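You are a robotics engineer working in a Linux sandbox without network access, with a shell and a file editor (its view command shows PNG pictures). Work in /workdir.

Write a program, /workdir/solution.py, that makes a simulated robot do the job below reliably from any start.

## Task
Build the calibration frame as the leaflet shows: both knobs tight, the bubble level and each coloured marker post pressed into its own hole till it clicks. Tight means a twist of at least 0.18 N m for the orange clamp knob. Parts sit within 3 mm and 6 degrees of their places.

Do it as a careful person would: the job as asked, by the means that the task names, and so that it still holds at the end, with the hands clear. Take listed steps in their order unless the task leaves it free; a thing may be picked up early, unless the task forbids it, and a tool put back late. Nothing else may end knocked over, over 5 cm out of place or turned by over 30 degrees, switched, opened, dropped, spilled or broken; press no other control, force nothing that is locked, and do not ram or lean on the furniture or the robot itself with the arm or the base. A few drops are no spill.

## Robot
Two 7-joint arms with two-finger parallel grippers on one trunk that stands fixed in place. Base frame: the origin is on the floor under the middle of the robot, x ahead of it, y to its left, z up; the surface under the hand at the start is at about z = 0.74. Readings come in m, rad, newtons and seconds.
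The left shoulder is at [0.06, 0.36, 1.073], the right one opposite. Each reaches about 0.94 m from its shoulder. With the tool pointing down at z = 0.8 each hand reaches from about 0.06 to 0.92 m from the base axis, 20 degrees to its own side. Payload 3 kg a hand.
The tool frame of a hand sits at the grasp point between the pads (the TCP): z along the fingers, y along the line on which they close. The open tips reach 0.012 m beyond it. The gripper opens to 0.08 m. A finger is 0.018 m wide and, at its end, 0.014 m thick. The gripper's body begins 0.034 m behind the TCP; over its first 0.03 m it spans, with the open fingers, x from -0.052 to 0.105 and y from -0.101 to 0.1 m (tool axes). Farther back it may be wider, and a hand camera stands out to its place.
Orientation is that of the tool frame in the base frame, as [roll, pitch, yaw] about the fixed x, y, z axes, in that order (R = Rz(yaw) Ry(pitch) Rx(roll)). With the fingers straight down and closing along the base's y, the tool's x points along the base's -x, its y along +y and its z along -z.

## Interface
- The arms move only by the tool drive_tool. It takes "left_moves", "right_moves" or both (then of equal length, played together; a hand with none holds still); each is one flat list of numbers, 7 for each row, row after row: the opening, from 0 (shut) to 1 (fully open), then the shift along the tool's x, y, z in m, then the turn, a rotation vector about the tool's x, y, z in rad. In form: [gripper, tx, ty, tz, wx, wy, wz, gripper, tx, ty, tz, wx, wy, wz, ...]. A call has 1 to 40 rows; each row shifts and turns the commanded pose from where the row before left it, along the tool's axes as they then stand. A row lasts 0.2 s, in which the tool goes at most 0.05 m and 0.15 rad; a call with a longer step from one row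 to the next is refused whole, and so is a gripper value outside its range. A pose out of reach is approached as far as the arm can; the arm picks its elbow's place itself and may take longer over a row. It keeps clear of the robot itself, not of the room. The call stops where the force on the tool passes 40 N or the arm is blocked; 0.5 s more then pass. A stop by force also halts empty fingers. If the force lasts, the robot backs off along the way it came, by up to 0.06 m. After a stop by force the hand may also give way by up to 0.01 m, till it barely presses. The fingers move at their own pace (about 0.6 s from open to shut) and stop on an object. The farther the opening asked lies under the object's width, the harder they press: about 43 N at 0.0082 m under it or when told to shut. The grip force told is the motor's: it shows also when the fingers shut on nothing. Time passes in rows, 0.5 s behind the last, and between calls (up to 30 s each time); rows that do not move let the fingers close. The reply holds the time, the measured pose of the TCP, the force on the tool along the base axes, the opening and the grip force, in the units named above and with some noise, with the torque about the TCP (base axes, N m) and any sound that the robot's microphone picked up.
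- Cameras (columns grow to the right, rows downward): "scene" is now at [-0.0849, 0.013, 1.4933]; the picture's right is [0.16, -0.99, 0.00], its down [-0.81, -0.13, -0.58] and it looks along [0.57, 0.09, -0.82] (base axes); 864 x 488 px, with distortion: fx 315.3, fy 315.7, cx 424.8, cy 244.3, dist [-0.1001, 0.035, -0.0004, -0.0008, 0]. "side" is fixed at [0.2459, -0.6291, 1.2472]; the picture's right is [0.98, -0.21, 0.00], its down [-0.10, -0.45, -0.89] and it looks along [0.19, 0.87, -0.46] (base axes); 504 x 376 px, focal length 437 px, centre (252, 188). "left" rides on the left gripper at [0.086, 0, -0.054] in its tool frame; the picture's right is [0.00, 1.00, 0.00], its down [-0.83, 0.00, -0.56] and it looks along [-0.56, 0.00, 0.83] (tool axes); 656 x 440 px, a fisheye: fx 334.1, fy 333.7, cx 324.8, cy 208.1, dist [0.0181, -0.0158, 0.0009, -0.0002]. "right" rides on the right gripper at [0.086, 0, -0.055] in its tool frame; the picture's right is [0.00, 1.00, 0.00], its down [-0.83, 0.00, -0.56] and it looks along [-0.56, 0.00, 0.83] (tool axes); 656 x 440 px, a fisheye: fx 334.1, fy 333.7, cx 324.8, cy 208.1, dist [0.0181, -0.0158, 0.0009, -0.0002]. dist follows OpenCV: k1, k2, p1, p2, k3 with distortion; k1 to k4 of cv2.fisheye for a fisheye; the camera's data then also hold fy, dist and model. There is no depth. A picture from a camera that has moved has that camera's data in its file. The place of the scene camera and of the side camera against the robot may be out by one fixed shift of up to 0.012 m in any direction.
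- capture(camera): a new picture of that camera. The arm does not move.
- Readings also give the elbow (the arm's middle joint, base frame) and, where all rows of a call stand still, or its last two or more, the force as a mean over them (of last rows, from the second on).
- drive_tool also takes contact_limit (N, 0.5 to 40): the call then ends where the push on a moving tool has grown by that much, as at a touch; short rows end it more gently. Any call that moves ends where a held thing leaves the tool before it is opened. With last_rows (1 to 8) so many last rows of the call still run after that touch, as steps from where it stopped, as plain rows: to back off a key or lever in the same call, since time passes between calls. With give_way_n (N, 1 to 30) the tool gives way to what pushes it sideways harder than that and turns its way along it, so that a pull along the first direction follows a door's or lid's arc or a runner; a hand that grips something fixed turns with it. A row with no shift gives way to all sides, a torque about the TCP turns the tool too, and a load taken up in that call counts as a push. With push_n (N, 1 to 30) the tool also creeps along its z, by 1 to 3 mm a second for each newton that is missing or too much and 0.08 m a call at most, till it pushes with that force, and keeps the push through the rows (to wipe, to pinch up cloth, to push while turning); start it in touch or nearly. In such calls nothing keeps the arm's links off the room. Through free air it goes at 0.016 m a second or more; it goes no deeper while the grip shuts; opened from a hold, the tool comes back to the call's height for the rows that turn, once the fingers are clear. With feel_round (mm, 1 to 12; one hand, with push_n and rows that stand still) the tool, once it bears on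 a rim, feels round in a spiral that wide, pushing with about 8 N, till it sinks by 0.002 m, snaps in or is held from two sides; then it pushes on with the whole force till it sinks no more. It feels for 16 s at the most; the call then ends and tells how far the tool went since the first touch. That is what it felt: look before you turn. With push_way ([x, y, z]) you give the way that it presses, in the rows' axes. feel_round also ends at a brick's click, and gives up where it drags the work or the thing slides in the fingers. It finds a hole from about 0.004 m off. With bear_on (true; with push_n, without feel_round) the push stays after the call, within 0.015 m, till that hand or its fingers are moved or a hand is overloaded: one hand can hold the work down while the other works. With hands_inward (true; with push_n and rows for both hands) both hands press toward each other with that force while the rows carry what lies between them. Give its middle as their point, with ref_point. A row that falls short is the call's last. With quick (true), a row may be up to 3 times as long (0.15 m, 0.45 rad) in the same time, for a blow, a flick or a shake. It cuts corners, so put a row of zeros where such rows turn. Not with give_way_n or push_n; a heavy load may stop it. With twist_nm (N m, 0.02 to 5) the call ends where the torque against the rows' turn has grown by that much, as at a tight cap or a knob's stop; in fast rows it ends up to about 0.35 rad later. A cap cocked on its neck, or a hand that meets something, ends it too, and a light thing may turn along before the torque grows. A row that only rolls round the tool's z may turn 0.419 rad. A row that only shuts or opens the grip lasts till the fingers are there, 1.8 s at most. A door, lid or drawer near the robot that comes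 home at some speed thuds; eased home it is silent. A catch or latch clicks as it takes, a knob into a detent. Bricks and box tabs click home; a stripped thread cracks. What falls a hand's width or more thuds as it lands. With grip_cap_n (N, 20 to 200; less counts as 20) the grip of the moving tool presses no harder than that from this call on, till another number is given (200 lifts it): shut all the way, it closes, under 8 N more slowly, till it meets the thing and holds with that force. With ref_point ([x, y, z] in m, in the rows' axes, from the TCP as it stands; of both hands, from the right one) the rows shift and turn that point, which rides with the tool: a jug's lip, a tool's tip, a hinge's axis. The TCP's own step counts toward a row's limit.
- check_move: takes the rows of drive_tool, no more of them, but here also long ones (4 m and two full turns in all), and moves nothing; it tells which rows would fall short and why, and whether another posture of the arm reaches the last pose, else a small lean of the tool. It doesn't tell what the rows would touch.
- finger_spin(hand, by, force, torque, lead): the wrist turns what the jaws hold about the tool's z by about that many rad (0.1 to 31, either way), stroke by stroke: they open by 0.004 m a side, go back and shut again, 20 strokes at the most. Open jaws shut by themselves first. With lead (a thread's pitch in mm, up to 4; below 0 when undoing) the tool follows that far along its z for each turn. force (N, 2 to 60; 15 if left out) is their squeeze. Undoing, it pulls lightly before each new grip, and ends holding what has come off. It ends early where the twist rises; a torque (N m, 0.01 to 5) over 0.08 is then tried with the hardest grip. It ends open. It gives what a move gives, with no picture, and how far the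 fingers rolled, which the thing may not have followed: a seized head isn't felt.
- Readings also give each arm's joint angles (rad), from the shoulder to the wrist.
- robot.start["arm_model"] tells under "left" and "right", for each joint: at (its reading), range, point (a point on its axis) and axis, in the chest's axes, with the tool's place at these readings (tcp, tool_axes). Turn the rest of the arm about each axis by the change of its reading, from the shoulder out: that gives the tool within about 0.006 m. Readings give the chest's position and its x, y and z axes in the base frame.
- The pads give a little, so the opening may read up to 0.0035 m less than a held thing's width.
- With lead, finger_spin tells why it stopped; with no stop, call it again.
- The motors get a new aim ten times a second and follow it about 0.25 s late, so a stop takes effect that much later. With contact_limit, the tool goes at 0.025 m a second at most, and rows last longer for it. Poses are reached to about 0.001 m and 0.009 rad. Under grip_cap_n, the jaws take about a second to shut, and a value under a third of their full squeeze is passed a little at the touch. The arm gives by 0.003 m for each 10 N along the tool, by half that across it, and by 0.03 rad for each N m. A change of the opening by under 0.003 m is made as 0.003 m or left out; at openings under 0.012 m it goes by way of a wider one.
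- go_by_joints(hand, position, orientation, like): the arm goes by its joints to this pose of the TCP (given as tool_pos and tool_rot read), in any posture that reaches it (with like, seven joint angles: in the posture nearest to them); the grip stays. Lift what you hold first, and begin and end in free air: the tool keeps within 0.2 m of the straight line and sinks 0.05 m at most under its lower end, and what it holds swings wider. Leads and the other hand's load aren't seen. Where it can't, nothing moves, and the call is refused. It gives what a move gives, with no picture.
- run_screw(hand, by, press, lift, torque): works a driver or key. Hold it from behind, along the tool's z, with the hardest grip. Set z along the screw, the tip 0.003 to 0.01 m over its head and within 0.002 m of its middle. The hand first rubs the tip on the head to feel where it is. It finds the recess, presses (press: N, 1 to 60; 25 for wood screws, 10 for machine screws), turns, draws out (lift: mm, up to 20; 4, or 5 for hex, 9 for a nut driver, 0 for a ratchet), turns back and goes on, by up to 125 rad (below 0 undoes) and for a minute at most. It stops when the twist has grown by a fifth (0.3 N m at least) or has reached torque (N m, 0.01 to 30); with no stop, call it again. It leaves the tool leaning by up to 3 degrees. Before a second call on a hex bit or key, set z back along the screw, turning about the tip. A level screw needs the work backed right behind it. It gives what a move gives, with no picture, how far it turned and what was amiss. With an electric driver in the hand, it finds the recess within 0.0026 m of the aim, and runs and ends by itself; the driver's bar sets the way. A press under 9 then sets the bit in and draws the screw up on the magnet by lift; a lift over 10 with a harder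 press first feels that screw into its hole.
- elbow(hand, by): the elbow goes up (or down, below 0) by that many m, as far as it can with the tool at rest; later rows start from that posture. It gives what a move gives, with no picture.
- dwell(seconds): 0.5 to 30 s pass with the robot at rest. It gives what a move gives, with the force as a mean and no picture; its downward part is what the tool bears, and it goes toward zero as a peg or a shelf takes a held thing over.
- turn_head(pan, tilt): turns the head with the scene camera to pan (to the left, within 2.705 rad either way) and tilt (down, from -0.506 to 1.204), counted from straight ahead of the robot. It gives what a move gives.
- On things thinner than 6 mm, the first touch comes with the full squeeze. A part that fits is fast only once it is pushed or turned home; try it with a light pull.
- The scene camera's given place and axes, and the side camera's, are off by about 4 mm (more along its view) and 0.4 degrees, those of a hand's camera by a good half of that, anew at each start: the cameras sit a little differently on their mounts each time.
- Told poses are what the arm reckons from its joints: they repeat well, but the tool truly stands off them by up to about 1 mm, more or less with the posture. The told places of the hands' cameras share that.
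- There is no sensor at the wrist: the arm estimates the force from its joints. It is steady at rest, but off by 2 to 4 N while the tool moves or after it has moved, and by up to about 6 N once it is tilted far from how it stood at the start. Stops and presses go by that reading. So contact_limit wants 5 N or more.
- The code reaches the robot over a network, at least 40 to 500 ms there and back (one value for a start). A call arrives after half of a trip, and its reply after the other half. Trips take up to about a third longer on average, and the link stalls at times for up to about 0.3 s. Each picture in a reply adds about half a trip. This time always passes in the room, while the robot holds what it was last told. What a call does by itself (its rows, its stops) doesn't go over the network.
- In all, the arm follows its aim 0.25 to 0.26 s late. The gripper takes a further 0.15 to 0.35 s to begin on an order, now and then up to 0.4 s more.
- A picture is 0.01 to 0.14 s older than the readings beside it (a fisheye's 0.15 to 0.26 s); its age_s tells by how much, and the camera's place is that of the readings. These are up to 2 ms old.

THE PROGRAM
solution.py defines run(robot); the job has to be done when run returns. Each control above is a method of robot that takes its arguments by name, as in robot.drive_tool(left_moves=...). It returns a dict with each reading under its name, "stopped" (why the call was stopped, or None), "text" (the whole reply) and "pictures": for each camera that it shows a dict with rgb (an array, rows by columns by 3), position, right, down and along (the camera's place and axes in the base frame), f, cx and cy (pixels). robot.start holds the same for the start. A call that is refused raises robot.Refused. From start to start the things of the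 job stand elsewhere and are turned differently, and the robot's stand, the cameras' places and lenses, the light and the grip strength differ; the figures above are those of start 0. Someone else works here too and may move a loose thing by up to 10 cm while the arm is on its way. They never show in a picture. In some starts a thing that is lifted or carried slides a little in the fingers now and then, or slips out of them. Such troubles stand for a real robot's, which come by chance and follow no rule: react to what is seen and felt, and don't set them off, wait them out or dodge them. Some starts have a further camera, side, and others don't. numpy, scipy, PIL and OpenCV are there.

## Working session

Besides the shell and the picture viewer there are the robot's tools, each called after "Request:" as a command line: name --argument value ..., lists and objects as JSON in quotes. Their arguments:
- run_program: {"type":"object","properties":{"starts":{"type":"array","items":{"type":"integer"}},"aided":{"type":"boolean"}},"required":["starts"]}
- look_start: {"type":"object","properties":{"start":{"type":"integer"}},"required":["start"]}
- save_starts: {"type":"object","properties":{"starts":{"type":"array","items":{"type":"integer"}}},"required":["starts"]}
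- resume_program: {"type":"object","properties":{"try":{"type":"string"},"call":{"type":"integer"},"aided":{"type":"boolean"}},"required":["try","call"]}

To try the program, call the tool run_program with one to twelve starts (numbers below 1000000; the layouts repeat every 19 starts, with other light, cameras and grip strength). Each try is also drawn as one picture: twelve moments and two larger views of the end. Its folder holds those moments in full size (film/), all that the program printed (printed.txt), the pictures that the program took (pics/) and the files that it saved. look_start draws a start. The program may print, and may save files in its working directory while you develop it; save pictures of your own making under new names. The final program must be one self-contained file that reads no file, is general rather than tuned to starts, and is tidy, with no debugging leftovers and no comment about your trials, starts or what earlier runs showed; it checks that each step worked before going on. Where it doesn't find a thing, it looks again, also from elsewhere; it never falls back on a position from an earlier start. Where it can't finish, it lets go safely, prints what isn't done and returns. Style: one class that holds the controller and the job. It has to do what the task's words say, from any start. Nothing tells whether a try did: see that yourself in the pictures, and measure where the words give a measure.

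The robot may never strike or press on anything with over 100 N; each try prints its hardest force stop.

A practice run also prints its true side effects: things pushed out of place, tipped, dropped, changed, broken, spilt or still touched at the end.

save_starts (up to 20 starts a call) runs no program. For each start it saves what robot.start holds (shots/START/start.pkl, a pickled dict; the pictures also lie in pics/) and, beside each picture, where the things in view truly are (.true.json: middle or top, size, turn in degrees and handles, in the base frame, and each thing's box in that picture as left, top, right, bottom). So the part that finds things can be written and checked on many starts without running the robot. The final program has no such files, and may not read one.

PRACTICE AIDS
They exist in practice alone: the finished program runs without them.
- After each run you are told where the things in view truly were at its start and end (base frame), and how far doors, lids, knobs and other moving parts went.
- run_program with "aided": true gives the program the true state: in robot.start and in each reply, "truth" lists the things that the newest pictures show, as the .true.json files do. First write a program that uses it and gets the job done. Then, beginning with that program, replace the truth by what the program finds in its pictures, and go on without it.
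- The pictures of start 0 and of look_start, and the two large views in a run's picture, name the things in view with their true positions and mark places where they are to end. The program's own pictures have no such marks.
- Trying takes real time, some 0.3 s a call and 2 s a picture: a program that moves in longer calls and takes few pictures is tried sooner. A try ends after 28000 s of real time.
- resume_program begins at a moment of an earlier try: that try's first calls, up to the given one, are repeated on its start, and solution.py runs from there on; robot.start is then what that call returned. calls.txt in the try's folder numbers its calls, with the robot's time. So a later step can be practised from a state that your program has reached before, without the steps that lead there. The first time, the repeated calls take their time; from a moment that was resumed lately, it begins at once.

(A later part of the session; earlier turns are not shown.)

```bash
cd /workdir; cat dev/b_vision.py
```

```text
# ---------------------------------------------------------------- pictures

FOUND, EXPECTED = 0.48, 0.27


def project(view, points):
    """Pixels of base-frame points in a fisheye view."""
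    local = (points - view.eye[:3, 3]) @ view.eye[:3, :3]
    radius = norm(local[..., :2]) + 1e-12
    angle = np.arctan2(radius, local[..., 2])
    bent = angle * np.polyval(view.lens, np.minimum(angle * angle, 2))
    return local[..., :2] * (bent / radius)[..., None] * view.focal + view.middle


def rays_of(view, pixels):
    offset = (pixels - view.middle) / view.focal
    bent = angle = norm(offset) + 1e-12
    for _ in range(4):
        angle = bent / np.polyval(view.lens, angle * angle)
    rays = np.concatenate([offset * (np.sin(angle) / bent)[..., None], np.cos(angle)[..., None]], -1)
    return rays @ view.eye[:3, :3].T


def sample(image, pixels, how=cv2.INTER_LINEAR):
    places = pixels.astype(np.float32).reshape(len(pixels), -1, 2)
    return cv2.remap(image, places, None, how).reshape(pixels.shape[:-1])


def free_pixels(view, blockers):
    """1 where the view reaches the table's level past the blockers, else 0."""
    rows, columns = view.size
    pixels = np.stack(np.meshgrid(np.arange(0, columns, 4), np.arange(0, rows, 4)), -1) + 1.5
    eye, rays = view.eye[:3, 3], rays_of(view, pixels)
    points = eye + rays * ((TABLE - eye[2]) / np.minimum(rays[..., 2], -0.05))[..., None]
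    free = ~hidden(points, eye, blockers, 0.002) & (norm(pixels - view.middle) < 1.02 * view.focal[0])
    return cv2.resize(free.astype(np.float32), (columns, rows), interpolation=cv2.INTER_NEAREST)


def table_colour(pixels):
    """The commonest colour among the brighter pixels."""
    pixels = pixels[pixels.mean(1) >= 0.25 * np.percentile(pixels.mean(1), 90)] + 1e-4
    tint = np.log(pixels[:, ::2] / pixels[:, 1:2])
    middle = np.median(tint, 0)
    for reach in (0.25, 0.15, 0.1):
        gaps = norm(tint - middle)
        near = gaps <= max(reach, gaps.min())
        middle = np.median(tint[near], 0)
    return np.median(pixels[near], 0)


def eye_of(picture):
    return pose(picture["position"], np.stack([picture[key] for key in ("right", "down", "along")], 1))


def make_view(picture, fix, blockers, table=None):
    """A hand camera's picture with its geometry and with its colours told against the table top."""
    view = SimpleNamespace(eye=eye_of(picture) @ fix, blockers=blockers, size=picture["rgb"].shape[:2],
                           focal=np.array([picture["f"], picture["fy"]]), lens=[*picture["dist"][::-1], 1.0],
                           middle=np.array([picture["cx"], picture["cy"]]))
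    view.free = free_pixels(view, view.blockers)
    light = cv2.GaussianBlur((picture["rgb"].astype(np.float32) / 255) ** 2.2, (0, 0), 0.7)
    view.table = table_colour(light[::4, ::4][view.free[::4, ::4] > 0]) if table is None else table
    light /= view.table
    level = light.mean(-1)
    r, g, b = np.moveaxis((light + 0.02) / (3 * level[..., None] + 0.06), -1, 0)
    view.edges = {"bright": light.max(-1), "black": -level, "grey": 2 * (b - r), "red": 2 * (r - g),
                  "orange": 2 * (r - b), "wood": 2 * (r - b), "green": 3 * (g - r), "yellow": 2 - 6 * b,
                  "blue": 2 * (b - r), "lime": 2 * (g - b), "white": 2 * (b - r) + 1.5 * np.minimum(level, 0.3)}
    lit = ramp(level, 0.08, 0.2)
    view.colours = {"table": ramp(np.abs(b - r + 0.045) + np.abs(g - 1 / 3), 0.125, 0.09) * ramp(level, 0.12, 0.25),
                    "black": ramp(level, 0.2, 0.08),
                    "grey": ramp(b - r, 0.035, 0.08) * ramp(b, 0.65, 0.55) * ramp(g, 0.38, 0.34) * lit,
                    "orange": ramp(r - g, 0.12, 0.24) * ramp(g, 0.32, 0.29) * ramp(g, 0.13, 0.18) * ramp(level, 0.03, 0.07),
                    "red": ramp(r - g, 0.25, 0.45) * ramp(g, 0.22, 0.17),
                    "yellow": ramp(g - b, 0.15, 0.28) * ramp(r - g, 0, 0.05) * ramp(g, 0.355, 0.385),
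                    "lime": ramp(g - r, 0.02, 0.1) * ramp(r - b, -0.02, 0.04) * ramp(level + 2 * np.maximum(g - r - 0.1, 0), 0.25, 0.45),
                    "green": ramp(g - r, 0.15, 0.3) * ramp(g - b, 0.08, 0.2) * ramp(r, 0.3, 0.25),
                    "blue": ramp(b - g, 0.18, 0.35),
                    "wood": ramp(r - b, 0.12, 0.2) * ramp(np.abs(g - 0.335), 0.06, 0.035)}
    view.colours["white"] = np.maximum(view.colours["grey"], 0.65 * view.colours["table"])
    return view


def solids_of(poses, without=None):
    return [(frame, SHAPES[name].solids) for name, frame in poses.items() if name != without]


def masked(views, poses):
    """The views without the pixels that these things cover."""
    return [changed(view, free=view.free * free_pixels(view, solids_of(poses))) for view in views]


# ---------------------------------------------------------------- searching by colour

def shown(views, probe, frames, blockers=()):
    """The share of a probe's visible points that look as they should, for each of the frames."""
    count, heights = probe.points.shape[:2]
    points = carry(frames, probe.points.reshape(-1, 3)).reshape(-1, count, heights, 3)
    total = weight = 0
    for view in views:
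        pixels = project(view, points)
        if probe.test == "step":
            value = ramp(sample(view.edges[probe.colour], pixels) @ (1, -1), 0.03, 0.09)
        else:
            value = sample(view.colours[probe.colour], pixels).min(-1)
        free = (sample(view.free, pixels) * ~hidden(points, view.eye[:3, 3], blockers, 0.001)).min(-1)
        total = total + (free * (1 - value if probe.test == "lacks" else value)).sum(-1)
        weight = weight + free.sum(-1)
    return (total + (0.06 if probe.test == "lacks" else 0.03) * count) / (weight + 0.12 * count)


def likeness(views, name, frames, others=None):
    """From 0 to 1, how well the part's colours match the pictures at each of the frames."""
    blockers = solids_of(others or {}, name)
    body, second, *rest = (shown(views, probe, frames, blockers) for probe in SHAPES[name].probes)
    if name in ARMS:
        return body * second * (0.6 + 0.4 * np.mean(rest, 0))
    return body * np.prod([second, *rest], 0) ** (1 / (1 + len(rest)))


def search(views, name, cells, count=3):
    """The likeliest resting poses of a thing among the table's cells, best first."""
    shape, found = SHAPES[name], []
    key = shape.probes[0]._replace(points=shape.probes[0].points[:1])
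    size = norm(np.ptp(cloud(name), axis=0))
    pitch = np.clip(size / 20, 0.005, 0.015)
    yaws = np.arange(0, 2 * np.pi, min(3 * pitch / size, 0.26))
    if name in KNOBS or name == "level":
        yaws = np.zeros(1)
    elif name in LEAFLETS:
        yaws = np.linspace(-0.7, 0.7, 15)
    for rest in shape.rests:
        rest = moved(rest, -carry(rest, key.points[0, 0]) * (1, 1, 0))

        def frames(states):
            return flat(states[:, 0], states[:, 1], TABLE, states[:, 2]) @ rest

        heat = np.concatenate([shown(views, key, frames(part)) for part in np.array_split(cells * (1, 1, 0), 4)])
        seeds = cells[np.argsort(-heat)[:np.count_nonzero(heat > 0.3)], :2]
        seeds = seeds[np.sort(np.unique(np.round(seeds / pitch), axis=0, return_index=True)[1])[:500]]
        if not len(seeds):
            continue
        states = np.c_[np.repeat(seeds, len(yaws), 0), np.tile(yaws, len(seeds))]
        scores = likeness(views[::1 + (len(states) * len(views) > 40000)], name, frames(states))
        for _ in range(2 * count):
            state = states[scores.argmax()]
            scores[(norm(states[:, :2] - state[:2]) < 3 * pitch) & (np.abs(wrap(states[:, 2] - state[2])) < 0.5)] = -1
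            for step in pitch * np.array([1, 0.7, 0.5, 0.3, 0.15]):
                tries = state + grid(*[(0, -step, step)] * 3) * (1, 1, 2 / size * (len(yaws) > 1))
                values = likeness(views, name, frames(tries))
                state = tries[values.argmax()]
            found.append((values.max(), frames(state[None])[0]))
    return [frame for _, frame in sorted(found, key=lambda entry: -entry[0])[:count]]


# ---------------------------------------------------------------- fitting edges

def silhouette(solid, eye):
    """The outline of one solid as seen from the eye, all in the frame of its part."""
    sight, half, marks = eye - solid.centre, solid.half, []
    if solid.kind == "ball":
        axis, slant = unit(sight), min(half[0] / norm(sight), 1)
        across = unit(np.cross(axis, np.eye(3)[np.abs(axis).argmin()]))
        ring = spokes(36) @ np.stack([across, np.cross(axis, across), axis])
        outward = ring * np.sqrt(1 - slant ** 2) + axis * slant
        return [Mark(solid.colour, solid.centre + half[0] * outward, np.cross(axis, ring), outward)]
    if solid.kind == "rod":
        facing = np.arctan2(sight[1], sight[0])
        wide = np.arccos(min(half[0] / (norm(sight[:2]) + 1e-9), 1))
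        for end in (-1, 1):
            limits = (wide, 2 * np.pi - wide) if end * sight[2] > half[2] else (-wide, wide)
            ring = spokes(int(np.ptp(limits) * 5) + 1, *np.add(limits, facing))
            rim = circle(solid.colour, solid.centre + end * half[2] * EZ, half[0], ring)
            marks.append(rim._replace(outward=unit(ring + end * EZ)))
            if wide > 0.3:
                outward = spokes(1, facing + end * wide, facing + end * wide)[0]
                middle = solid.centre + half[0] * outward
                marks.append(line(solid.colour, middle - half[2] * EZ, middle + half[2] * EZ, outward))
        return marks
    for axis, signs in product((0, 1), product((-1, 1), repeat=2)):
        others = [1 - axis, 2]
        if (sight[others] * signs > half[others]).sum() == 1:
            outward = np.zeros(3)
            outward[others] = signs
            middle, reach = solid.centre + outward * half, np.eye(3)[axis] * (half - 0.002)
            marks.append(line(solid.colour, middle - reach, middle + reach, unit(outward)))
    return marks


def visible_edges(name, eye):
    """The marks and outlines of a part that its own body neither hides nor backs."""
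    shape, marks = SHAPES[name], []
    for mark in shape.marks:
        if name in LEAFLETS or eye[2] > mark.points[0, 2]:
            above = [solid for solid in shape.solids if solid.centre[2] - solid.half[2] > mark.points[0, 2] - 1e-6]
            marks.append((mark, ~hidden(mark.points, eye, [(SAME, above if name == "corner" else [])])))
    for solid in shape.solids:
        for mark in silhouette(solid, eye) if solid.colour else []:
            keep = np.ones(len(mark.points), bool)
            for other in shape.solids:
                near, far = span(other, eye, mark.points - eye, 0.0008)
                keep &= (near >= far) | (other is solid)
            marks.append((mark, keep))
    return [Mark(mark.colour, *(part[keep] for part in mark[1:])) for mark, keep in marks if keep.any()]


def find_edges(view, name, frame, reach, blockers):
    """Pairs each visible edge point of the part with the strongest step across it in the picture.

    Each row holds the point, its gap from the step in pixels, how that gap grows as the point
    moves, the step's strength and the number of its colour.
    """
    rows, steps = [np.zeros((0, 9))], np.arange(-reach - 2, reach + 2.01, 0.5)
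    for mark in visible_edges(name, carry(inverse(frame), view.eye[:3, 3])):
        points = carry(frame, mark.points)
        pixels, *shifted = project(view, points + 1e-4 * np.eye(4, 3, -1)[:, None])
        flow = np.stack([(other - pixels) / 1e-4 for other in shifted], -1)
        along, outward = ((flow @ (ways @ frame[:3, :3].T)[..., None])[..., 0] for ways in mark[2:])
        normals = unit(along)[:, ::-1] * (1, -1)
        normals *= np.sign((normals * outward).sum(1, keepdims=True))
        profile = sample(view.edges[mark.colour], pixels[:, None] + steps[:, None] * normals[:, None], cv2.INTER_CUBIC)
        slope = -2 * gaussian_filter1d(profile, 1.5, axis=1, order=1)[:, 3:-3]
        best = (slope * (1 - 0.4 * (steps[3:-3] / reach) ** 2))[:, 1:-1].argmax(1) + 1
        before, top, after = (slope[np.arange(len(best)), best + k] for k in (-1, 0, 1))
        peak = np.clip(0.25 * (before - after) / np.minimum(before - 2 * top + after, -1e-9), -1, 1)
        strength = 0.7 * ramp(top, 0.008, 0.05) if mark.colour in ("grey", "white") else ramp(top, 0.008, 0.1)
        inside = (pixels > 4).all(1) & (pixels < np.array(view.size[::-1]) - 5).all(1)
        inside &= norm(pixels - view.middle) < 1.02 * view.focal[0]
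        rows.append(np.c_[points, -steps[3:-3][best] - peak, (normals[:, None] @ flow)[:, 0], strength,
                          np.full(len(best), list(view.edges).index(mark.colour))][inside])
    rows = np.vstack(rows)
    return rows[~hidden(rows[:, :3], view.eye[:3, 3], view.blockers + blockers)]


def motion_slopes(edges, centre):
    """How the edges' gaps grow with a shift of their part and with a turn of it about the centre."""
    return np.hstack([edges[:, 4:7], np.cross(edges[:, :3] - centre, edges[:, 4:7])])


def solve(edges, slopes, state, slack, reach):
    """One robust least-squares step; each colour's edges may also lie a little in or out."""
    kinds = edges[:, 8:] == np.unique(edges[:, 8])
    gaps, slopes = edges[:, 3] - slopes @ state, np.hstack([slopes, kinds])
    values, prior = np.r_[state, np.zeros(kinds.shape[1])], np.eye(slopes.shape[1]) / 0.4 ** 2
    prior[:len(state), :len(state)] = np.linalg.inv(slack)
    for scale in np.geomspace(reach, max(0.5, reach / 6), 6):
        weighted = slopes.T * edges[:, 7] / (1 + ((gaps + slopes @ values) / scale) ** 2)
        values = np.linalg.solve(weighted @ slopes + prior, -weighted @ gaps)
    return values[:len(state)], (np.abs(gaps + slopes @ values) < 1.2) & (edges[:, 7] > 0.15)


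def displaced(frame, centre, state):
    return pose(centre + state[:3], state[3:]) @ pose(-centre) @ frame


def spread(shifts, turns, axes=SAME[:3, :3]):
    """The covariance of a pose that may shift and turn by so much along and about the axes."""
    both = np.kron(np.eye(2), axes)
    return both @ np.diag(np.square([*shifts, *turns])) @ both.T


RESTING = spread((0.004, 0.004, 0.0002), (0.002, 0.002, 0.08))


def fit(views, parts, others, slack=RESTING, centre=None, reaches=(10, 5, 3, 2)):
    """Moves the parts as one onto their edges; gives a score from 0 to 1 and their new poses."""
    if centre is None:
        centre = np.mean([carry(frame, middle_of(name)) for name, frame in parts.items()], 0)
    state, good, poses = np.zeros(6), [False], parts
    for reach in reaches:
        edges = np.vstack([find_edges(view, name, frame, reach, solids_of(others | poses, name))
                           for view in views for name, frame in poses.items()])
        if len(edges) < 12:
            break
        state, good = solve(edges, motion_slopes(edges, centre + state[:3]), state, slack, reach)
        poses = {name: displaced(frame, centre, state) for name, frame in parts.items()}
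    colours = max(likeness(views, name, frame[None], others | poses)[0] for name, frame in poses.items())
    return colours * (0.4 + 0.6 * ramp(np.mean(good), 0.1, 0.7)), poses


def best_fit(views, name, starts, others, **options):
    """The score and pose of the best among the fits from these starts."""
    fits = [fit(views, {name: start}, others, **options) for start in starts]
    score, poses = max(fits, key=lambda entry: entry[0], default=(0, {}))
    return score, poses.get(name)


def find(views, name, cells, others):
    """The pose of a thing that rests among these cells, clear of the others, or None."""
    score, frame = best_fit(views, name, search(masked(views, others), name, cells), others)
    return frame if score > FOUND else None


def calibrate(views, poses):
    """The error of a hand camera's mount that makes its views agree on the resting parts."""
    names = list(poses)
    centres = [carry(poses[name], middle_of(name)) for name in names]
    slack = np.kron(np.eye(len(names) + 1), RESTING)
    slack[:6, :6] = spread((0.0025, 0.0025, 0.005), [0.006] * 3)
    state, eyes = np.zeros(len(slack)), [view.eye for view in views]
    for reach in (6, 4, 2, 2):
        found, slopes = [], []
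        for (k, name), view in product(enumerate(names), views):
            own = slice(6 * k + 6, 6 * k + 12)
            edges = find_edges(view, name, displaced(poses[name], centres[k], state[own]), reach, solids_of(poses, name))
            rows = np.zeros((len(edges), len(state)))
            rows[:, :6] = -motion_slopes(edges, view.eye[:3, 3]) @ np.kron(np.eye(2), view.eye[:3, :3])
            rows[:, own] = motion_slopes(edges, centres[k])
            found.append(edges)
            slopes.append(rows)
        state, _ = solve(np.vstack(found), np.vstack(slopes), state, slack, reach)
        for view, eye in zip(views, eyes):
            view.eye = eye @ pose(state[:3], state[3:6])
    return pose(state[:3], state[3:6])


# ---------------------------------------------------------------- the table top

CELL, ORIGIN, EXTENT = 0.005, np.array([0.15, -0.85]), (200, 340)
CELLS = np.c_[ORIGIN + CELL * grid(*map(np.arange, EXTENT)), np.full(np.prod(EXTENT), TABLE)]


def bare_share(views):
    """For each cell, the share of the views that show bare table there; NaN where none shows it."""
    total = weight = 0
    for view in views:
        pixels = project(view, CELLS.reshape(*EXTENT, 3))
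        free = sample(view.free, pixels)
        total, weight = total + free * sample(view.colours["table"], pixels), weight + free
    return total / np.where(weight > 0.5, weight, np.nan)


def opened(mask, size):
    return cv2.morphologyEx(mask.astype(np.uint8), cv2.MORPH_OPEN, np.ones((size, size)))


def table_depth(views):
    """How far each cell lies inside the table's outline."""
    contours, _ = cv2.findContours(opened(bare_share(views) > 0.7, 5), cv2.RETR_EXTERNAL, cv2.CHAIN_APPROX_SIMPLE)
    top = np.zeros(EXTENT, np.uint8)
    if contours:
        cv2.fillConvexPoly(top, cv2.convexHull(max(contours, key=cv2.contourArea)), 1)
    return CELL * distance_transform_edt(top)


def cell_of(points, pitch=CELL):
    index = np.rint((points[..., :2] - ORIGIN) / pitch).astype(int)
    return tuple(np.clip(index[..., axis], 0, round(EXTENT[axis] * CELL / pitch) - 1) for axis in (0, 1))


def distances(poses, above=0.0):
    """For each cell, how far it is from whatever of these things stands higher than so much."""
    empty = np.ones(EXTENT, bool)
    empty[0, 0] = False
    for name, frame in poses.items():
        points = carry(frame, cloud(name))
        empty[cell_of(points[points[:, 2] > TABLE + above])] = False
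    return CELL * distance_transform_edt(empty)


def seated_fit(views, name, seat, others):
    """The score and pose of a part on its seat; a knob may still be up on its thread."""
    slack = spread((0.002, 0.002, 0.005), [0.005] * 3) if name in KNOBS else RESTING
    score, frame = best_fit(views, name, [seat], others, slack=slack, reaches=(7, 4, 2))
    return score * (norm(carry(frame, middle_of(name)) - carry(seat, middle_of(name))) < 0.007), frame


def find_corner(views, cells, others, fitted):
    """The pose of the corner piece, or None. Once arms cover it, they lead the way to it."""
    clear = masked(views, others)
    starts = search(clear, "corner", cells)
    starts += [frame @ inverse(seat_of(arm)) for arm in ARMS if arm in fitted
               for frame in search(clear, arm, cells) if is_upright(frame)]
    fits = [best_fit(views, "corner", [start], others | assembled(start, fitted)) for start in starts]
    score, frame = max(fits, key=lambda entry: entry[0], default=(0, None))
    return frame if score > (EXPECTED if fitted else FOUND) else None


def take_stock(views, fitted):
    """Everything the views show: the things' poses, the parts still fitted, the table and clutter."""
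    poses, depth = {}, table_depth(views)
    cells = CELLS[(depth.ravel() > 0) & (CELLS[:, 0] < 1.0) & (CELLS[:, 1] > -0.62)]
    scene = SimpleNamespace(poses=poses, fitted=[], depth=depth)

    def note(name, frame):
        if frame is not None:
            poses[name] = frame

    for name in LEAFLETS:
        note(name, find(views, name, CELLS[np.abs(CELLS[:, 0] - 0.8) < 0.22], poses))
    note("rack", find(views, "rack", cells, poses))
    note("corner", find_corner(views, cells, poses, fitted))
    for name in fitted:
        if base_of(name) in poses:
            expected = assembled(poses["corner"], fitted) | poses
            score, frame = seated_fit(views, name, poses[base_of(name)] @ seat_of(name), expected)
            if score > EXPECTED:
                poses[name] = frame
                scene.fitted.append(name)
    for name in POSTS:
        if name not in poses and "rack" in poses:
            holes = [poses["rack"] @ pose((x, 0, RACK_TOP - PIN)) for x in RACK_HOLES]
            score, frame = best_fit(views, name, holes, poses, reaches=(4, 2))
            note(name, frame if score > EXPECTED else None)
    for name in PARTS:
        note(name, None if name in poses else find(views, name, cells, poses))
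    strange = (bare_share(masked(views, poses)) < 0.3) & (depth > 0.02) & (distances(poses) > 0.025)
    scene.clutter = opened(strange, 3)
    return scene
```

```bash
cd /workdir; cat dev/c_plan.py
```

```text
# ---------------------------------------------------------------- grips

Grip = namedtuple("Grip", "tools width opening fits cost upright", defaults=[True])
Plan = namedtuple("Plan", "cost picker grip pick placer place")

DOWN = pose(turn=np.pi * EY)
SPINS = np.arange(24) * np.pi / 12
TILTS = (0.0, 0.26, -0.26, 0.52, -0.44, 0.78)
STROKE_SPINS = 4
PLAY, WIDEST = 0.014, 0.08
NO_PLAN = Plan(np.inf, None, None, None, None, None)


def low_tools(x, floor, yaws, tilt):
    """Tool poses that pinch above x with the fingertips at the floor's height."""
    height = floor + 0.004 * np.cos(tilt) + 0.009 * abs(np.sin(tilt))
    return flat(x, 0, height, yaws) @ DOWN @ pose(turn=tilt * EY) @ pose(-0.008 * EZ)


def lying_grips(name):
    """A lying post is handed over by its collar. Its ball, ends and pin serve to lay it elsewhere."""
    length, level = POSTS[name][2], inverse(SHAPES[name].rests[0])
    places = [(0.0145, 0, 0.0146, play, TILTS, cost) for play, cost in ((PLAY, 0), (0.008, 1))]
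    places += [(length - BALL, off, 2 * BALL, PLAY, TILTS, 1) for off in (0, -0.4, 0.4)]
    places += [(length / 2, np.pi / 2, length, min(PLAY, WIDEST - length), TILTS, 1.5)] * (length < WIDEST - 0.008)
    places += [(-0.001, off, 0.0056, 0.009, TILTS[:5], 4) for off in (0, -0.25, 0.25)]
    return [Grip(level @ low_tools(x, 0.0015, [yaw + flip], tilt), width, width + play,
                 x == 0.0145 and flip == tilt == 0, cost + abs(tilt), False)
            for x, yaw, width, play, tilts, cost in places for flip in (0, np.pi) for tilt in tilts]


def upright_grips(name):
    """An upright post is held by its stem under the ball, or by the ball if the stem is too short."""
    ball_height = POSTS[name][2] - BALL
    height, width, tilts = ball_height - 0.021, 0.008, TILTS[:5]
    if height - 0.0085 < COLLAR:
        height, width, tilts = ball_height, 2 * BALL, TILTS[:1]
    return [Grip(flat(0, 0, height, SPINS) @ DOWN @ pose(turn=tilt * EY) @ pose(-0.0035 * EZ),
                 width, 2 * BALL + PLAY, True, 4 * abs(tilt)) for tilt in tilts]


@lru_cache(None)
def grips_of(name, upright=True):
    """The ways to hold a part; a grip's tool poses, in the part's frame, differ by spins of a round part."""
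    if name in POSTS:
        return upright_grips(name) if upright else lying_grips(name)
    if name == "corner":
        return [Grip(low_tools(0, PLATE + 0.0012, [yaw], tilt), 0.037, 0.037 + PLAY, True, 8 * abs(tilt))
                for yaw in (-np.pi / 4, 3 * np.pi / 4) for tilt in TILTS[:4]]
    if name in ARMS:
        return [Grip(low_tools(x, PLATE + 0.0012, [yaw], tilt), 0.026, 0.026 + PLAY, x < 0.09 and tilt < 0.6, 3 * abs(tilt))
                for x in (0.078, 0.125) for yaw in (0, np.pi) for tilt in TILTS]
    floor, width = (0.0135, 0.026) if name == "level" else (0.0025, 0.0274)
    return [Grip(low_tools(0, 0.0025 if tilt else floor, SPINS, tilt), width, width + PLAY, tilt == 0, abs(tilt))
            for tilt in TILTS]


# ---------------------------------------------------------------- reach and clearance

FINE = 0.0025
CLUTTER_HEIGHT = 0.08
SHOULDERS = {hand: np.array([0.06, 0.36 * SIDE[hand], 1.073]) for hand in HANDS}
PARKED = {hand: pose((0.3, 0.55 * SIDE[hand], 1.1)) @ DOWN for hand in HANDS}


def posture(hand, tools):
    """For tool poses: the distance from shoulder to wrist, the last joint's twist and the tool's heading."""
    along = tools[..., :3, 2]
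    arm = tools[..., :3, 3] - 0.207 * along - SHOULDERS[hand]
    outward = arm * (1, 1, 0)
    outward = unit(outward - along * (outward * along).sum(-1, keepdims=True))
    twist = np.arctan2(*(-(outward * tools[..., :3, axis]).sum(-1) for axis in (1, 0)))
    twist = wrap(twist + SIDE[hand] * np.pi / 4)
    return norm(arm - 0.088 * outward), twist, twist + np.arctan2(arm[..., 1], arm[..., 0])


@lru_cache(None)
def hand_cloud(opening):
    fingers = [skin(solid, 0.007) for solid in finger_solids(opening)]
    return np.vstack(fingers + [skin(solid, 0.02, 0.003) for solid in PALM + CAMERA])


def relief(scene, without=()):
    """Two height maps of what stands on the table: with a narrow and with a wide margin."""
    heights = np.kron(scene.clutter, np.full((2, 2), CLUTTER_HEIGHT)).astype(np.float32)
    for name, frame in scene.poses.items():
        if name not in without:
            points = carry(frame, cloud(name))
            np.maximum.at(heights, cell_of(points, FINE), (points[:, 2] - TABLE).astype(np.float32))
    return [TABLE + cv2.dilate(heights + np.float32(above) * (heights > 0), cv2.getStructuringElement(shape, (size, size)))
            for shape, size, above in ((cv2.MORPH_RECT, 3, 0.001), (cv2.MORPH_ELLIPSE, 11, 0.006))]


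def intrusion(heights, frames, points):
    """How deep the points of each frame reach into the height map."""
    points = carry(frames, points)
    return (heights[cell_of(points, FINE)] - points[..., 2]).max(-1)


def effort(scene, maps, hand, tools, opening, watched=None):
    """What speaks against each tool pose; infinite where the hand can't get there."""
    stretch, twist, _ = posture(hand, tools)
    cost = 2 * ramp(stretch, 0.66, 0.708) + (twist / 2.6) ** 4 + ramp(-SIDE[hand] * tools[:, 1, 3], 0, 0.3)
    cost[(np.abs(stretch - 0.504) > 0.204) | (np.abs(twist) > 2.6)] = np.inf
    for heights, penalty in zip(maps, (np.inf, 1.5)):
        possible = np.flatnonzero(np.isfinite(cost))
        cost[possible[intrusion(heights, tools[possible], hand_cloud(opening)) > 0]] += penalty
    if watched is not None:
        sight = watched + np.linspace(0.1, 1, 20)[:, None, None] * (carry(tools, (0.086, 0, -0.075)) - watched)
        cost += (maps[1][cell_of(sight, FINE)] > sight[..., 2]).any(0)
    for tried_hand, tried in scene.failures:
        if tried_hand == hand:
            cost += 3 * ((norm(tools[:, :3, 3] - tried[:3, 3]) < 0.02) & (norm(tools[:, :3, 0] - tried[:3, 0]) < 0.4))
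    return cost


def best_tool(scene, maps, hand, name, frame, grip, sweep=0):
    """The cost and the best spin of a grip on a part at this pose, with room to turn by so many spins."""
    watched = carry(frame, 0.02 * EZ if name in POSTS else middle_of(name) + 0.01 * EZ)
    costs = effort(scene, maps, hand, frame @ grip.tools, grip.opening, watched)
    costs = np.mean([np.roll(costs, k) for k in range(sweep + 1)], 0)
    return costs.min(), grip.tools[costs.argmin()]


# ---------------------------------------------------------------- plans

def cheapest(plans):
    return min([NO_PLAN, *plans], key=lambda plan: plan.cost)


def picks_of(scene, name, fitting=False):
    """The feasible ways to take a part from where it is, as (cost, hand, grip, tool)."""
    frame, maps = scene.poses[name], relief(scene, [name])
    for grip, hand in product(grips_of(name, is_upright(frame)), HANDS):
        if grip.fits or not fitting:
            cost, tool = best_tool(scene, maps, hand, name, frame, grip)
            if np.isfinite(cost):
                yield cost + grip.cost, hand, grip, tool


def turns_over(grip):
    """Whether a post held like this can be passed to the other hand."""
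    return grip.fits and (not grip.upright or grip.cost == 0)


def plan_carry(scene, name, picks, goal, without=(), sweep=0):
    """The best way to bring a part to the goal; a post changes hands if it has to stand up or lie down."""
    maps, plans = relief(scene, [name, *without]), []
    for pick_cost, picker, grip, pick in picks:
        placer, final = picker, grip
        if is_upright(goal) != grip.upright:
            placer, final = OTHER[picker], grips_of(name, not grip.upright)[0]
        if final is grip or turns_over(grip):
            cost, place = best_tool(scene, maps, placer, name, goal, final, sweep)
            plans.append(Plan(pick_cost + cost, picker, grip, pick, placer, place))
    return cheapest(plans)


def plan_meeting(scene, name, collar_hand):
    """A pose for a post, leaning towards one hand, at which it can change hands; and both tools in its frame."""
    ball_hand, maps = OTHER[collar_hand], relief(scene, [name])
    along, across = (unit(np.array([0, sign * SIDE[ball_hand], 1])) for sign in (1, -1))
    places = grid(np.arange(0.42, 0.68, 0.03), np.arange(-0.15, 0.25, 0.03), TABLE + np.arange(0.09, 0.24, 0.02))
    frames = moved(np.tile(pose(turn=np.stack([-across, np.cross(across, along), along], 1)), (len(places), 1, 1)), places)
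    tools = {collar_hand: grips_of(name, False)[0].tools[0], ball_hand: grips_of(name)[0].tools[len(SPINS) // 2]}
    others = {other: frame for other, frame in scene.poses.items() if other != name}
    costs = 12 * places[:, 2] + 6 * ramp(scene.depth[cell_of(places)], 0.15, 0.03) + 2 * np.abs(places[:, 1])
    costs += 1.5 * ramp(distances(others)[cell_of(places)], 0.07, 0)
    costs += sum(effort(scene, maps, hand, moved(frames @ tools[hand], -0.015 * EZ), 0.04) for hand in HANDS)
    if np.isinf(costs.min()):
        raise RuntimeError(f"there is no room to pass the {name} from hand to hand")
    return frames[costs.argmin()], tools


def plan_fit(scene, name, picks=None):
    """The best way to bring a part straight to its seat."""
    picks = picks_of(scene, name, fitting=True) if picks is None else picks
    seat = scene.poses[base_of(name)] @ seat_of(name)
    return plan_carry(scene, name, picks, seat, ("corner", KNOBS.get(name)), STROKE_SPINS * (name in KNOBS))


def with_pose(scene, poses):
    return changed(scene, poses=scene.poses | poses)


def best_apart(states, costs, count, apart):
    """The cheapest (x, y, yaw) states that are not close to each other."""
    for _ in range(count):
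        if np.isfinite(costs.min()):
            state = states[costs.argmin()]
            near = norm(states[:, :2] - state[:2]) + 0.15 * np.abs(wrap(states[:, 2] - state[2])) < apart
            yield costs.min(), state
            costs = np.where(near, np.inf, costs)


def plan_aside(scene, name, picks):
    """A free place on the table from which a part can be fitted, and the way to lay it there."""
    rest, whole = SHAPES[name].rests[0], assembled(scene.site)
    others = {other: frame for other, frame in scene.poses.items() if other != name}
    room = np.minimum.reduce([distances(others), distances(whole), scene.depth - 0.02,
                              CELL * distance_transform_edt(scene.clutter == 0)])
    states = grid(np.arange(0.3, 0.85, 0.02), np.arange(-0.5, 0.6, 0.02), SPINS[::3 if name in (*ARMS, *POSTS) else 24])
    frames = flat(states[:, 0], states[:, 1], TABLE, states[:, 2]) @ rest
    free, middles = room[cell_of(carry(frames, cloud(name, 0.03)))].min(1), carry(frames, middle_of(name))
    tall = distances(others | whole, 0.05)[cell_of(middles)]
    costs = np.where(free < 0.025, np.inf, 3 * ramp(free, 0.06, 0.025) + 2 * ramp(tall, 0.13, 0.05) + strain(middles))
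    costs += 2 * norm(middles - scene.poses[name][:3, 3])
    options, built = [(NO_PLAN, None)], {part: whole[part] for part in ("corner", *PARTS[:PARTS.index(name)])}
    for cost, (x, y, yaw) in best_apart(states, costs, 24, 0.07):
        spot = flat(x, y, TABLE, yaw) @ rest
        plan = plan_carry(scene, name, picks, spot)
        if np.isfinite(plan.cost):
            onward = min(plan_fit(with_pose(scene, built | {name: spot}), name).cost, 20)
            options.append((plan._replace(cost=cost + plan.cost + onward), spot))
    return min(options, key=lambda option: option[0].cost)


def strain(points):
    """How hard it is for the farther of the two hands to get to the points."""
    farther = np.max([norm((points - shoulder)[..., :2]) for shoulder in SHOULDERS.values()], 0)
    return np.square(ramp(farther, 0.62, 1.02)) * 4


def plan_tightening(scene):
    """One hand holds the long arm's end while the other turns the knobs: (cost, holder, hold, tools by knob)."""
    options, arm = [(np.inf, None, None, None)], scene.poses["long arm"]
    holds = np.vstack([low_tools(0.228, PLATE + 0.0012, [yaw], tilt)
                       for yaw, tilt in ((0, 0.44), (0, 0.7), (np.pi, -0.26), (np.pi, -0.44), (0, -0.44), (np.pi, 0.7))])
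    maps, share = relief(scene, ("corner", *ARMS, *KNOBS)), np.linspace(0, 1, 20)[:, None]
    for holder in HANDS:
        turner = OTHER[holder]
        turns = {knob: best_tool(scene, maps, turner, knob, scene.poses[knob], grips_of(knob)[0], STROKE_SPINS)
                 for knob in KNOBS}
        lanes = cKDTree(np.vstack([(1 - share) * scene.poses[knob][:2, 3] + share * end[:2] for knob in KNOBS
                                   for end in (SHOULDERS[turner], PARKED[turner][:2, 3])]))
        for hold, cost in zip(holds, effort(scene, maps, holder, arm @ holds, 2 * BAR_HALF + PLAY)):
            forearm = (1 - share) * carry(arm @ hold, -0.22 * EZ) + share * SHOULDERS[holder]
            gap = min(lanes.query(carry(arm @ hold, hand_cloud(0.04))[::3, :2])[0].min() - 0.12,
                      lanes.query(forearm[:, :2])[0].min() - 0.17)
            if gap > 0:
                cost += 2 * ramp(gap, 0.02, 0) + sum(turn[0] for turn in turns.values())
                options.append((cost, holder, hold, {knob: turn[1] for knob, turn in turns.items()}))
    return min(options, key=lambda option: option[0])


@lru_cache(None)
def footprint(name):
    """Points in the corner's frame that must be clear of this part before it is its turn."""
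    earlier = assembled(SAME, [arm for arm in ARMS if PARTS.index(arm) < PARTS.index(name)])
    points = [carry(frame, cloud(part, 0.02)) for part, frame in earlier.items()]
    jaws = grid((0.07, 0.085, 0.228), (-0.04, -0.027, 0.027, 0.04), [0])
    points += [carry(earlier[arm], jaws[jaws[:, 0] < ARMS[arm][0]]) for arm in ARMS if arm in earlier]
    return np.unique(np.round(np.vstack(points) * (1, 1, 0), 3), axis=0)


def in_the_way(scene, name, sites, margin):
    """Whether a loose part lies where the frame is to be, for each of these poses of the corner."""
    return distances({name: scene.poses[name]})[cell_of(carry(sites, footprint(name)))].min(-1) < margin


def site_cost(scene, site):
    """What it takes to build the frame with the corner at this pose, step by step."""
    cost, whole = 0.0, assembled(site)
    gone = {name: pose((2, 2, TABLE)) for name in PARTS if in_the_way(scene, name, site, 0.018)}
    if site is not scene.poses["corner"]:
        cost += plan_carry(with_pose(scene, gone), "corner", picks_of(scene, "corner"), site).cost
    scene = with_pose(scene, gone | {"corner": site})
    for name in PARTS:
        if np.isinf(cost):
            break
        step = plan_fit(scene, name).cost
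        if np.isinf(step):
            step = plan_fit(scene, name, [(4, hand, grips_of(name)[0], None) for hand in HANDS]).cost
            if name not in gone:
                step += 6 * (name in POSTS and is_upright(scene.poses[name])) + 6 * (not any(picks_of(scene, name)))
        scene = with_pose(scene, {name: whole[name]})
        cost += step + (plan_tightening(scene)[0] if name == "second knob" else 0)
    return cost


def plan_site(scene):
    """Where to put the corner piece so that the frame can be built with the least trouble."""
    corner = scene.poses["corner"]
    states = np.vstack([[*corner[:2, 3], yaw_of(corner)], grid(np.arange(0.32, 0.8, 0.015), np.arange(-0.15, 0.45, 0.015), SPINS)])
    sites = flat(states[:, 0], states[:, 1], TABLE, states[:, 2])
    fixed = {name: frame for name, frame in scene.poses.items() if name in (*LEAFLETS, "rack")}
    room = np.minimum.reduce([distances(fixed), scene.depth - 0.01, CELL * distance_transform_edt(scene.clutter == 0)])
    work = carry(sites, np.array([frame[:3, 3] for name, frame in assembled(SAME).items() if name not in ARMS]))
    costs = strain(work).sum(1) / 2 + ramp(distances(scene.poses, 0.07)[cell_of(work)], 0.13, 0.06).sum(1)
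    costs += 3 * ramp(np.abs(np.cos(states[:, 2])), 0.6, 1) + 3 * norm(states[:, :2] - corner[:2, 3])
    costs[room[cell_of(carry(sites, footprint("level")))].min(1) < 0.02] = np.inf
    keep = np.isfinite(costs)
    for name in PARTS:
        costs[keep] += 4 * in_the_way(scene, name, sites[keep], 0.018)
    costs[0] -= 1
    best = (np.inf, None)
    for rank, (_, (x, y, yaw)) in enumerate(best_apart(states, costs, 60, 0.045)):
        if rank >= 12 and np.isfinite(best[0]):
            break
        site = corner if (x, y) == tuple(corner[:2, 3]) else flat(x, y, TABLE, yaw)
        best = min(best, (site_cost(scene, site) + 3 * norm(site[:3, 3] - corner[:3, 3]), site), key=lambda entry: entry[0])
    return best
```

```bash
cd /workdir; sed -n 1,330p dev/d_robot.py
```

```text
# ---------------------------------------------------------------- the controller and the job

HOVER = 0.05
STILL = np.zeros(6)
PAD = 0.0035 * EZ
PITCH, THREAD, TIGHT = 0.001, 0.006, 0.18
STROKE, FIRST_STROKES = STROKE_SPINS * SPINS[1], 8
SETBACKS = 8
VIEWPOINTS = ((0.44, 0.40, 0.28, 0.0), (0.56, 0.25, 0.24, 0.0), (0.58, 0.32, 0.28, -1.5),
              (0.56, 0.05, 0.26, 1.1), (0.42, 0.02, 0.29, 0.0))


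def glide(hand, start, goal, stride):
    """Tool poses from start to goal along a straight line, turning the way that the wrist can."""
    swing = posture(hand, goal)[2] - posture(hand, start)[2]
    lean, shift = turn_of(inverse(start) @ flat(0, 0, 0, -swing) @ goal), goal[:3, 3] - start[:3, 3]
    count = int(max(norm(shift) / stride, (abs(swing) + norm(lean)) / 0.13)) + 1
    return np.array([pose(start[:3, 3] + t * shift, (flat(0, 0, 0, t * swing) @ start @ pose(turn=t * lean))[:3, :3])
                     for t in np.linspace(0, 1, count + 1)])


def gap_between(first, second):
    """How far two poses are apart, with a turn counted at a finger's length."""
    return norm(first[:3, 3] - second[:3, 3]) + 0.04 * norm(turn_of(inverse(first) @ second))


def entry_height(name):
    """How far above its seat a part first meets what it is fitted to."""
    if name in ARMS or name in KNOBS:
        return STUD_TOP - (PLATE if name in ARMS else BAR_TOP)
    return PIN if name in POSTS else SOCKET_TOP - PLATE


class FrameBuilder:
    """Moves the robot and does the job. A setback is raised as a RuntimeError and leads to a fresh look."""

    def __init__(self, robot):
        self.robot, self.reading = robot, robot.start
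        self.openings = dict.fromkeys(HANDS, WIDEST)
        self.fixes, self.table_colours = {}, {}
        self.scene = self.load = None
        self.snapped = False
        self.tight = []
        self.surveys = 0

    # ------------------------------------------------------------ moving

    def tool(self, hand):
        axes = Rotation.from_euler("xyz", self.reading[f"{hand}_tool_rot"]).as_matrix()
        return pose(self.reading[f"{hand}_tool_pos"], axes)

    def height(self, hand):
        return self.reading[f"{hand}_tool_pos"][2]

    def holds(self, hand, width):
        return max(width - 0.005, 0.0015) < self.reading[f"{hand}_opening"] < width + 0.0025

    def play(self, hand, rows, **options):
        """Plays rows of opening, shift and turn; tells whether they were stopped."""
        for first in range(0, len(rows), 40):
            moves = np.array(rows[first:first + 40]) / (WIDEST, 1, 1, 1, 1, 1, 1)
            self.reading = self.robot.drive_tool(**{f"{hand}_moves": moves.ravel().tolist()}, **options)
            self.snapped |= any(sound in str(self.reading.get("heard")) for sound in ("snap", "click"))
            load = self.load
            if load and self.reading[f"{load.hand}_opening"] < max(min(load.grip.width, 0.012) - 0.005, 0.0015):
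                self.load = None
                raise RuntimeError(f"the {load.name} slipped out of the fingers")
            if self.reading["stopped"]:
                return True
        return False

    def drive(self, hand, steps, **options):
        return self.play(hand, [(self.openings[hand], *step) for step in steps], **options)

    def jaws(self, hand, opening):
        self.openings[hand] = opening
        self.drive(hand, [STILL])

    def nudge(self, hand, shift, stride=0.04, **options):
        """Shifts the commanded pose along the base's axes."""
        count = int(norm(shift) / stride) + 1
        return self.drive(hand, [(*(shift @ self.tool(hand)[:3, :3] / count), 0, 0, 0)] * count, **options)

    def fail(self, hand, tool, reason):
        """Notes a tool pose that did not work, so that the next plan takes another."""
        if self.scene:
            self.scene.failures.append((hand, tool))
        raise RuntimeError(reason)

    def move(self, hand, goal, stride=0.04):
        if gap_between(self.tool(hand), goal) > 0.0005:
            path = glide(hand, self.tool(hand), goal, stride)
            if self.drive(hand, [(*step[:3, 3], *turn_of(step)) for step in inverse(path[:-1]) @ path[1:]]):
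                if gap_between(self.tool(hand), goal) > 0.03:
                    self.fail(hand, goal, f"the {hand} hand was stopped on its way")

    def settle(self, hand, goal):
        """Goes to a pose close by and corrects what is left over."""
        for _ in range(3):
            self.move(hand, goal, 0.02)
        if gap_between(self.tool(hand), goal) > 0.004:
            self.fail(hand, goal, f"the {hand} hand falls short of its aim")

    def travel(self, hand, goal, opening=None, descend=True):
        """Goes to a pose over everything that lies between, no higher than that needs."""
        start, load, points = self.tool(hand), self.load, hand_cloud(max(self.openings[hand], opening or 0, 0.04))
        if load and load.hand == hand:
            points = np.vstack([points, carry(load.frame, cloud(load.name, 0.01))])
        path = glide(hand, start, goal, 0.01)
        level = (path[:, 2, 3] + intrusion(relief(self.scene, [load and load.name])[1], path, points)).max() + 0.01
        up, over = (moved(end, max(level - end[2, 3], 0) * EZ) for end in (start, goal))
        self.move(hand, up, 0.02)
        self.openings[hand] = opening or self.openings[hand]
        self.move(hand, over)
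        if descend:
            self.move(hand, goal, 0.02)

    def park(self, hand):
        if gap_between(self.tool(hand), PARKED[hand]) > 0.03:
            self.travel(hand, PARKED[hand], WIDEST)
            self.raise_elbow(hand)

    def raise_elbow(self, hand):
        with suppress(self.robot.Refused):
            self.reading = self.robot.elbow(hand=hand, by=0.15)

    def lower(self, hand, height, stride=0.002):
        """Feels its way down to a height; tells how far above it the tool has come to rest."""
        for _ in range(5):
            before = self.height(hand)
            if before - height < 0.0005:
                break
            self.nudge(hand, (height - before) * EZ, stride, contact_limit=6)
            if before - self.height(hand) < 0.001:
                break
        return self.height(hand) - height

    def press(self, hand, most):
        """Presses down step by step until a snap is heard or the force is reached, then eases off."""
        resting, start, total = self.reading[f"{hand}_ft_force"][2], self.height(hand), 0.0
        while not self.snapped and total < 0.016 and self.reading[f"{hand}_ft_force"][2] - resting < most:
            total += 0.0015
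            if self.nudge(hand, -0.0015 * EZ):
                return
        self.nudge(hand, (total - (start - self.height(hand))) * EZ, 0.004)

    # ------------------------------------------------------------ looking

    def look(self, hand, table=None):
        self.reading = self.robot.dwell(seconds=0.5)
        picture = self.robot.capture(camera=hand)["pictures"][hand]
        blockers = [(self.tool(seen), (PALM[:2] if seen == hand else PALM + CAMERA)
                     + finger_solids(self.reading[f"{seen}_opening"])) for seen in HANDS]
        return make_view(picture, self.fixes.get(hand, SAME), blockers, table)

    def survey(self):
        """Looks over the whole table with both hands, from other places each time."""
        views, old = {hand: [] for hand in HANDS}, self.scene
        for hand in HANDS:
            self.move(hand, moved(self.tool(hand), max(1.1 - self.height(hand), 0) * EZ))
        for hand in HANDS:
            self.move(hand, PARKED[hand])
        for hand in HANDS:
            for x, y, height, yaw in VIEWPOINTS:
                x, yaw = x + (0, 0.05, -0.05)[self.surveys % 3], yaw + (0, 0.4, -0.4)[self.surveys % 3]
                self.move(hand, flat(x, SIDE[hand] * y, TABLE + height, SIDE[hand] * yaw) @ DOWN)
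                views[hand].append(self.look(hand))
            self.move(hand, PARKED[hand])
            self.raise_elbow(hand)
            self.table_colours[hand] = np.median([view.table for view in views[hand]], 0)
        self.surveys += 1
        scene = take_stock(sum(views.values(), []), old.fitted if old else [])
        landmarks = {name: frame for name, frame in scene.poses.items() if name not in (*LEAFLETS, *POSTS)}
        if not self.fixes and len(landmarks) > 2:
            self.fixes = {hand: calibrate(views[hand], landmarks) for hand in HANDS}
            scene = take_stock(sum(views.values(), []), [])
        self.scene = changed(scene, failures=old.failures if old else [], site=None)
        self.tight = [knob for knob in self.tight if knob in scene.fitted]
        self.update({})

    def update(self, poses):
        """Takes new poses over; what is fitted keeps to its seat."""
        self.scene.poses.update(poses)
        for name in self.scene.fitted:
            if name not in ARMS:
                self.scene.poses[name] = self.scene.poses[base_of(name)] @ seat_of(name)

    def locate(self, hand, name):
        """Finds a loose part where it is expected or nearby, if need be from higher up."""
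        expected = self.scene.poses[name]
        others = {other: frame for other, frame in self.scene.poses.items() if other != name}
        near = CELLS[(norm(CELLS - carry(expected, middle_of(name))) < 0.22) & (self.scene.depth.ravel() > 0)]
        for rise in (0, 0.13):
            self.move(hand, moved(self.tool(hand), rise * EZ))
            views = [self.look(hand)]
            score, frame = best_fit(views, name, [expected], others)
            if score < 0.58:
                score, frame = best_fit(views, name, [expected, *search(masked(views, others), name, near)], others)
            if score > (EXPECTED if gap_between(frame, expected) < 0.004 else FOUND):
                return self.update({name: frame})
        raise RuntimeError(f"the {name} is not where it was")

    def track(self, view, names):
        """Refines where these parts of the frame are, moving them as one."""
        parts = {name: self.scene.poses[name] for name in names}
        best = fit([view], parts, self.scene.poses)
        if best[0] < 0.6:
            shifted = ({name: moved(frame, shift) for name, frame in parts.items()} for shift in 0.006 * spokes(6))
            best = max([best, *(fit([view], start, self.scene.poses) for start in shifted)], key=lambda entry: entry[0])
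        if best[0] < EXPECTED:
            raise RuntimeError("the frame is not where it was")
        self.update(best[1])

    def measure_load(self, views, play=(0.0008, 0.0015, 0.03)):
        """Finds the held part in the fingers, where it may have slid down; tells how far it has moved."""
        load, tool = self.load, self.tool(self.load.hand)
        across, along, pitch = play
        slack = spread((across, 0.0005, along), (0.005, pitch, 0.005), tool[:3, :3])
        starts = [moved(tool @ load.frame, -slide * EZ) for slide in (0, 0.004, 0.008)]
        fits = [best_fit(views, load.name, [start], {}, slack=slack, centre=carry(tool, PAD), reaches=(7, 4, 2, 2))
                for start in starts]
        score, frame = fits[int(np.argmax([entry[0] for entry in fits] - 0.04 * np.arange(len(fits))))]
        if score < 0.2:
            raise RuntimeError(f"the {load.name} is not held as it should be")
        self.update({load.name: frame})
        load.frame, before = inverse(tool) @ frame, load.frame
        return gap_between(load.frame, before)

    # ------------------------------------------------------------ taking and putting down

    def close_on(self, hand, tool, grip):
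        """Comes down from above a grip's tool pose and shuts the jaws."""
        self.settle(hand, moved(tool, HOVER * EZ))
        if self.lower(hand, tool[2, 3], 0.005) > 0.002:
            self.fail(hand, tool, f"the {hand} fingers met something on their way down")
        self.move(hand, moved(tool, (self.height(hand) - tool[2, 3]) * EZ))
        self.jaws(hand, 0)
        if not self.holds(hand, grip.width):
            self.fail(hand, tool, f"the {hand} jaws did not shut on the part as planned")

    def take(self, name, plan):
        """Picks a part up for the hand that will place it. False if it has been moved and needs a new plan."""
        if not self.load:
            hand, expected = plan.picker, self.scene.poses[name] @ plan.pick
            self.park(OTHER[hand])
            self.travel(hand, moved(expected, HOVER * EZ), plan.grip.opening)
            self.locate(hand, name)
            tool = self.scene.poses[name] @ plan.pick
            if gap_between(tool, expected) > 0.006:
                return False
            self.close_on(hand, tool, plan.grip)
            self.load = SimpleNamespace(name=name, hand=hand, grip=plan.grip, frame=inverse(plan.pick))
            self.nudge(hand, 0.015 * EZ, 0.005)
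        if plan.placer != self.load.hand:
            self.hand_over()
        self.load.frame = self.load.frame @ flat(0, 0, 0, yaw_of(inverse(plan.place @ self.load.frame)))
        return True

    def hand_over(self):
        """Passes a post on: one hand has it by the collar, the other from the ball's end."""
        load, giver = self.load, self.load.hand
        taker, grip = OTHER[giver], grips_of(load.name, not load.grip.upright)[0]
        meeting, tools = plan_meeting(self.scene, load.name, giver if grip.upright else taker)
        load.frame = inverse(tools[giver])
        self.travel(giver, meeting @ tools[giver])
        try:
            self.travel(taker, meeting @ tools[taker] @ pose(-0.12 * EZ), grip.opening)
            self.settle(taker, meeting @ tools[taker] @ pose(-HOVER * EZ))
            self.measure_load([self.look(hand, self.table_colours[hand]) for hand in HANDS], (0.003, 0.003, 0.12))
            tool = self.tool(giver) @ load.frame @ tools[taker]
            self.settle(taker, tool @ pose(-HOVER * EZ))
            self.move(taker, tool, 0.008)
            self.settle(taker, tool)
            self.jaws(taker, 0)
            if not self.holds(taker, grip.width):
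                self.fail(taker, tool, f"the {taker} hand missed the {load.name}")
            self.load = SimpleNamespace(name=load.name, hand=taker, grip=grip, frame=inverse(tools[taker]))
            self.jaws(giver, load.grip.opening)
        finally:
            free = OTHER[self.load.hand] if self.load else taker
            self.jaws(free, max(self.openings[free], grip.opening))
            self.move(free, self.tool(free) @ pose(-0.12 * EZ), 0.02)
        self.park(giver)

    def let_go(self, hand, opening):
        self.load = None
        self.jaws(hand, opening)
        self.nudge(hand, HOVER * EZ, 0.015)

    def put_down(self, goal):
        """Sets the held part down on the table and looks where it has come to lie."""
        load = self.load
        tool = goal @ inverse(load.frame)
        self.travel(load.hand, moved(tool, 0.018 * EZ))
        self.settle(load.hand, moved(tool, 0.018 * EZ))
        if self.lower(load.hand, tool[2, 3] - 0.0003) > 0.012:
            self.fail(load.hand, tool, f"something lies where the {load.name} was to go")
        self.update({load.name: goal})
        self.let_go(load.hand, load.grip.opening)
        self.locate(load.hand, load.name)

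    def picks(self, name):
        load = self.load
        return [(0, load.hand, load.grip, None)] if load else list(picks_of(self.scene, name))

    def set_aside(self, name):
        """Lays a part on a free place, or first a neighbour that keeps the hands from it."""
        scene, middle = self.scene, self.scene.poses[name][:3, 3]
        loose = [part for part in PARTS if part not in scene.fitted and norm(scene.poses[part][:3, 3] - middle) < 0.2]
        for part in [name] if self.load else sorted(loose, key=lambda part: norm(scene.poses[part][:3, 3] - middle)):
            plan, spot = plan_aside(scene, part, self.picks(part))
            if np.isfinite(plan.cost):
                return self.take(part, plan) and self.put_down(spot)
        raise RuntimeError(f"neither hand can move the {name}")

    # ------------------------------------------------------------ fitting

    def seat(self, name):
        return self.scene.poses[base_of(name)] @ seat_of(name)

    def aim(self, name, rise=0.0):
        """The tool pose that puts the held part so far above its seat."""
        return moved(self.seat(name) @ inverse(self.load.frame), rise * EZ)

    def bases(self, name):
        return [base_of(name)] if name in POSTS else ["corner"] + [arm for arm in ARMS if arm in self.scene.fitted]

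    def sink_by_feel(self, name, hand):
```

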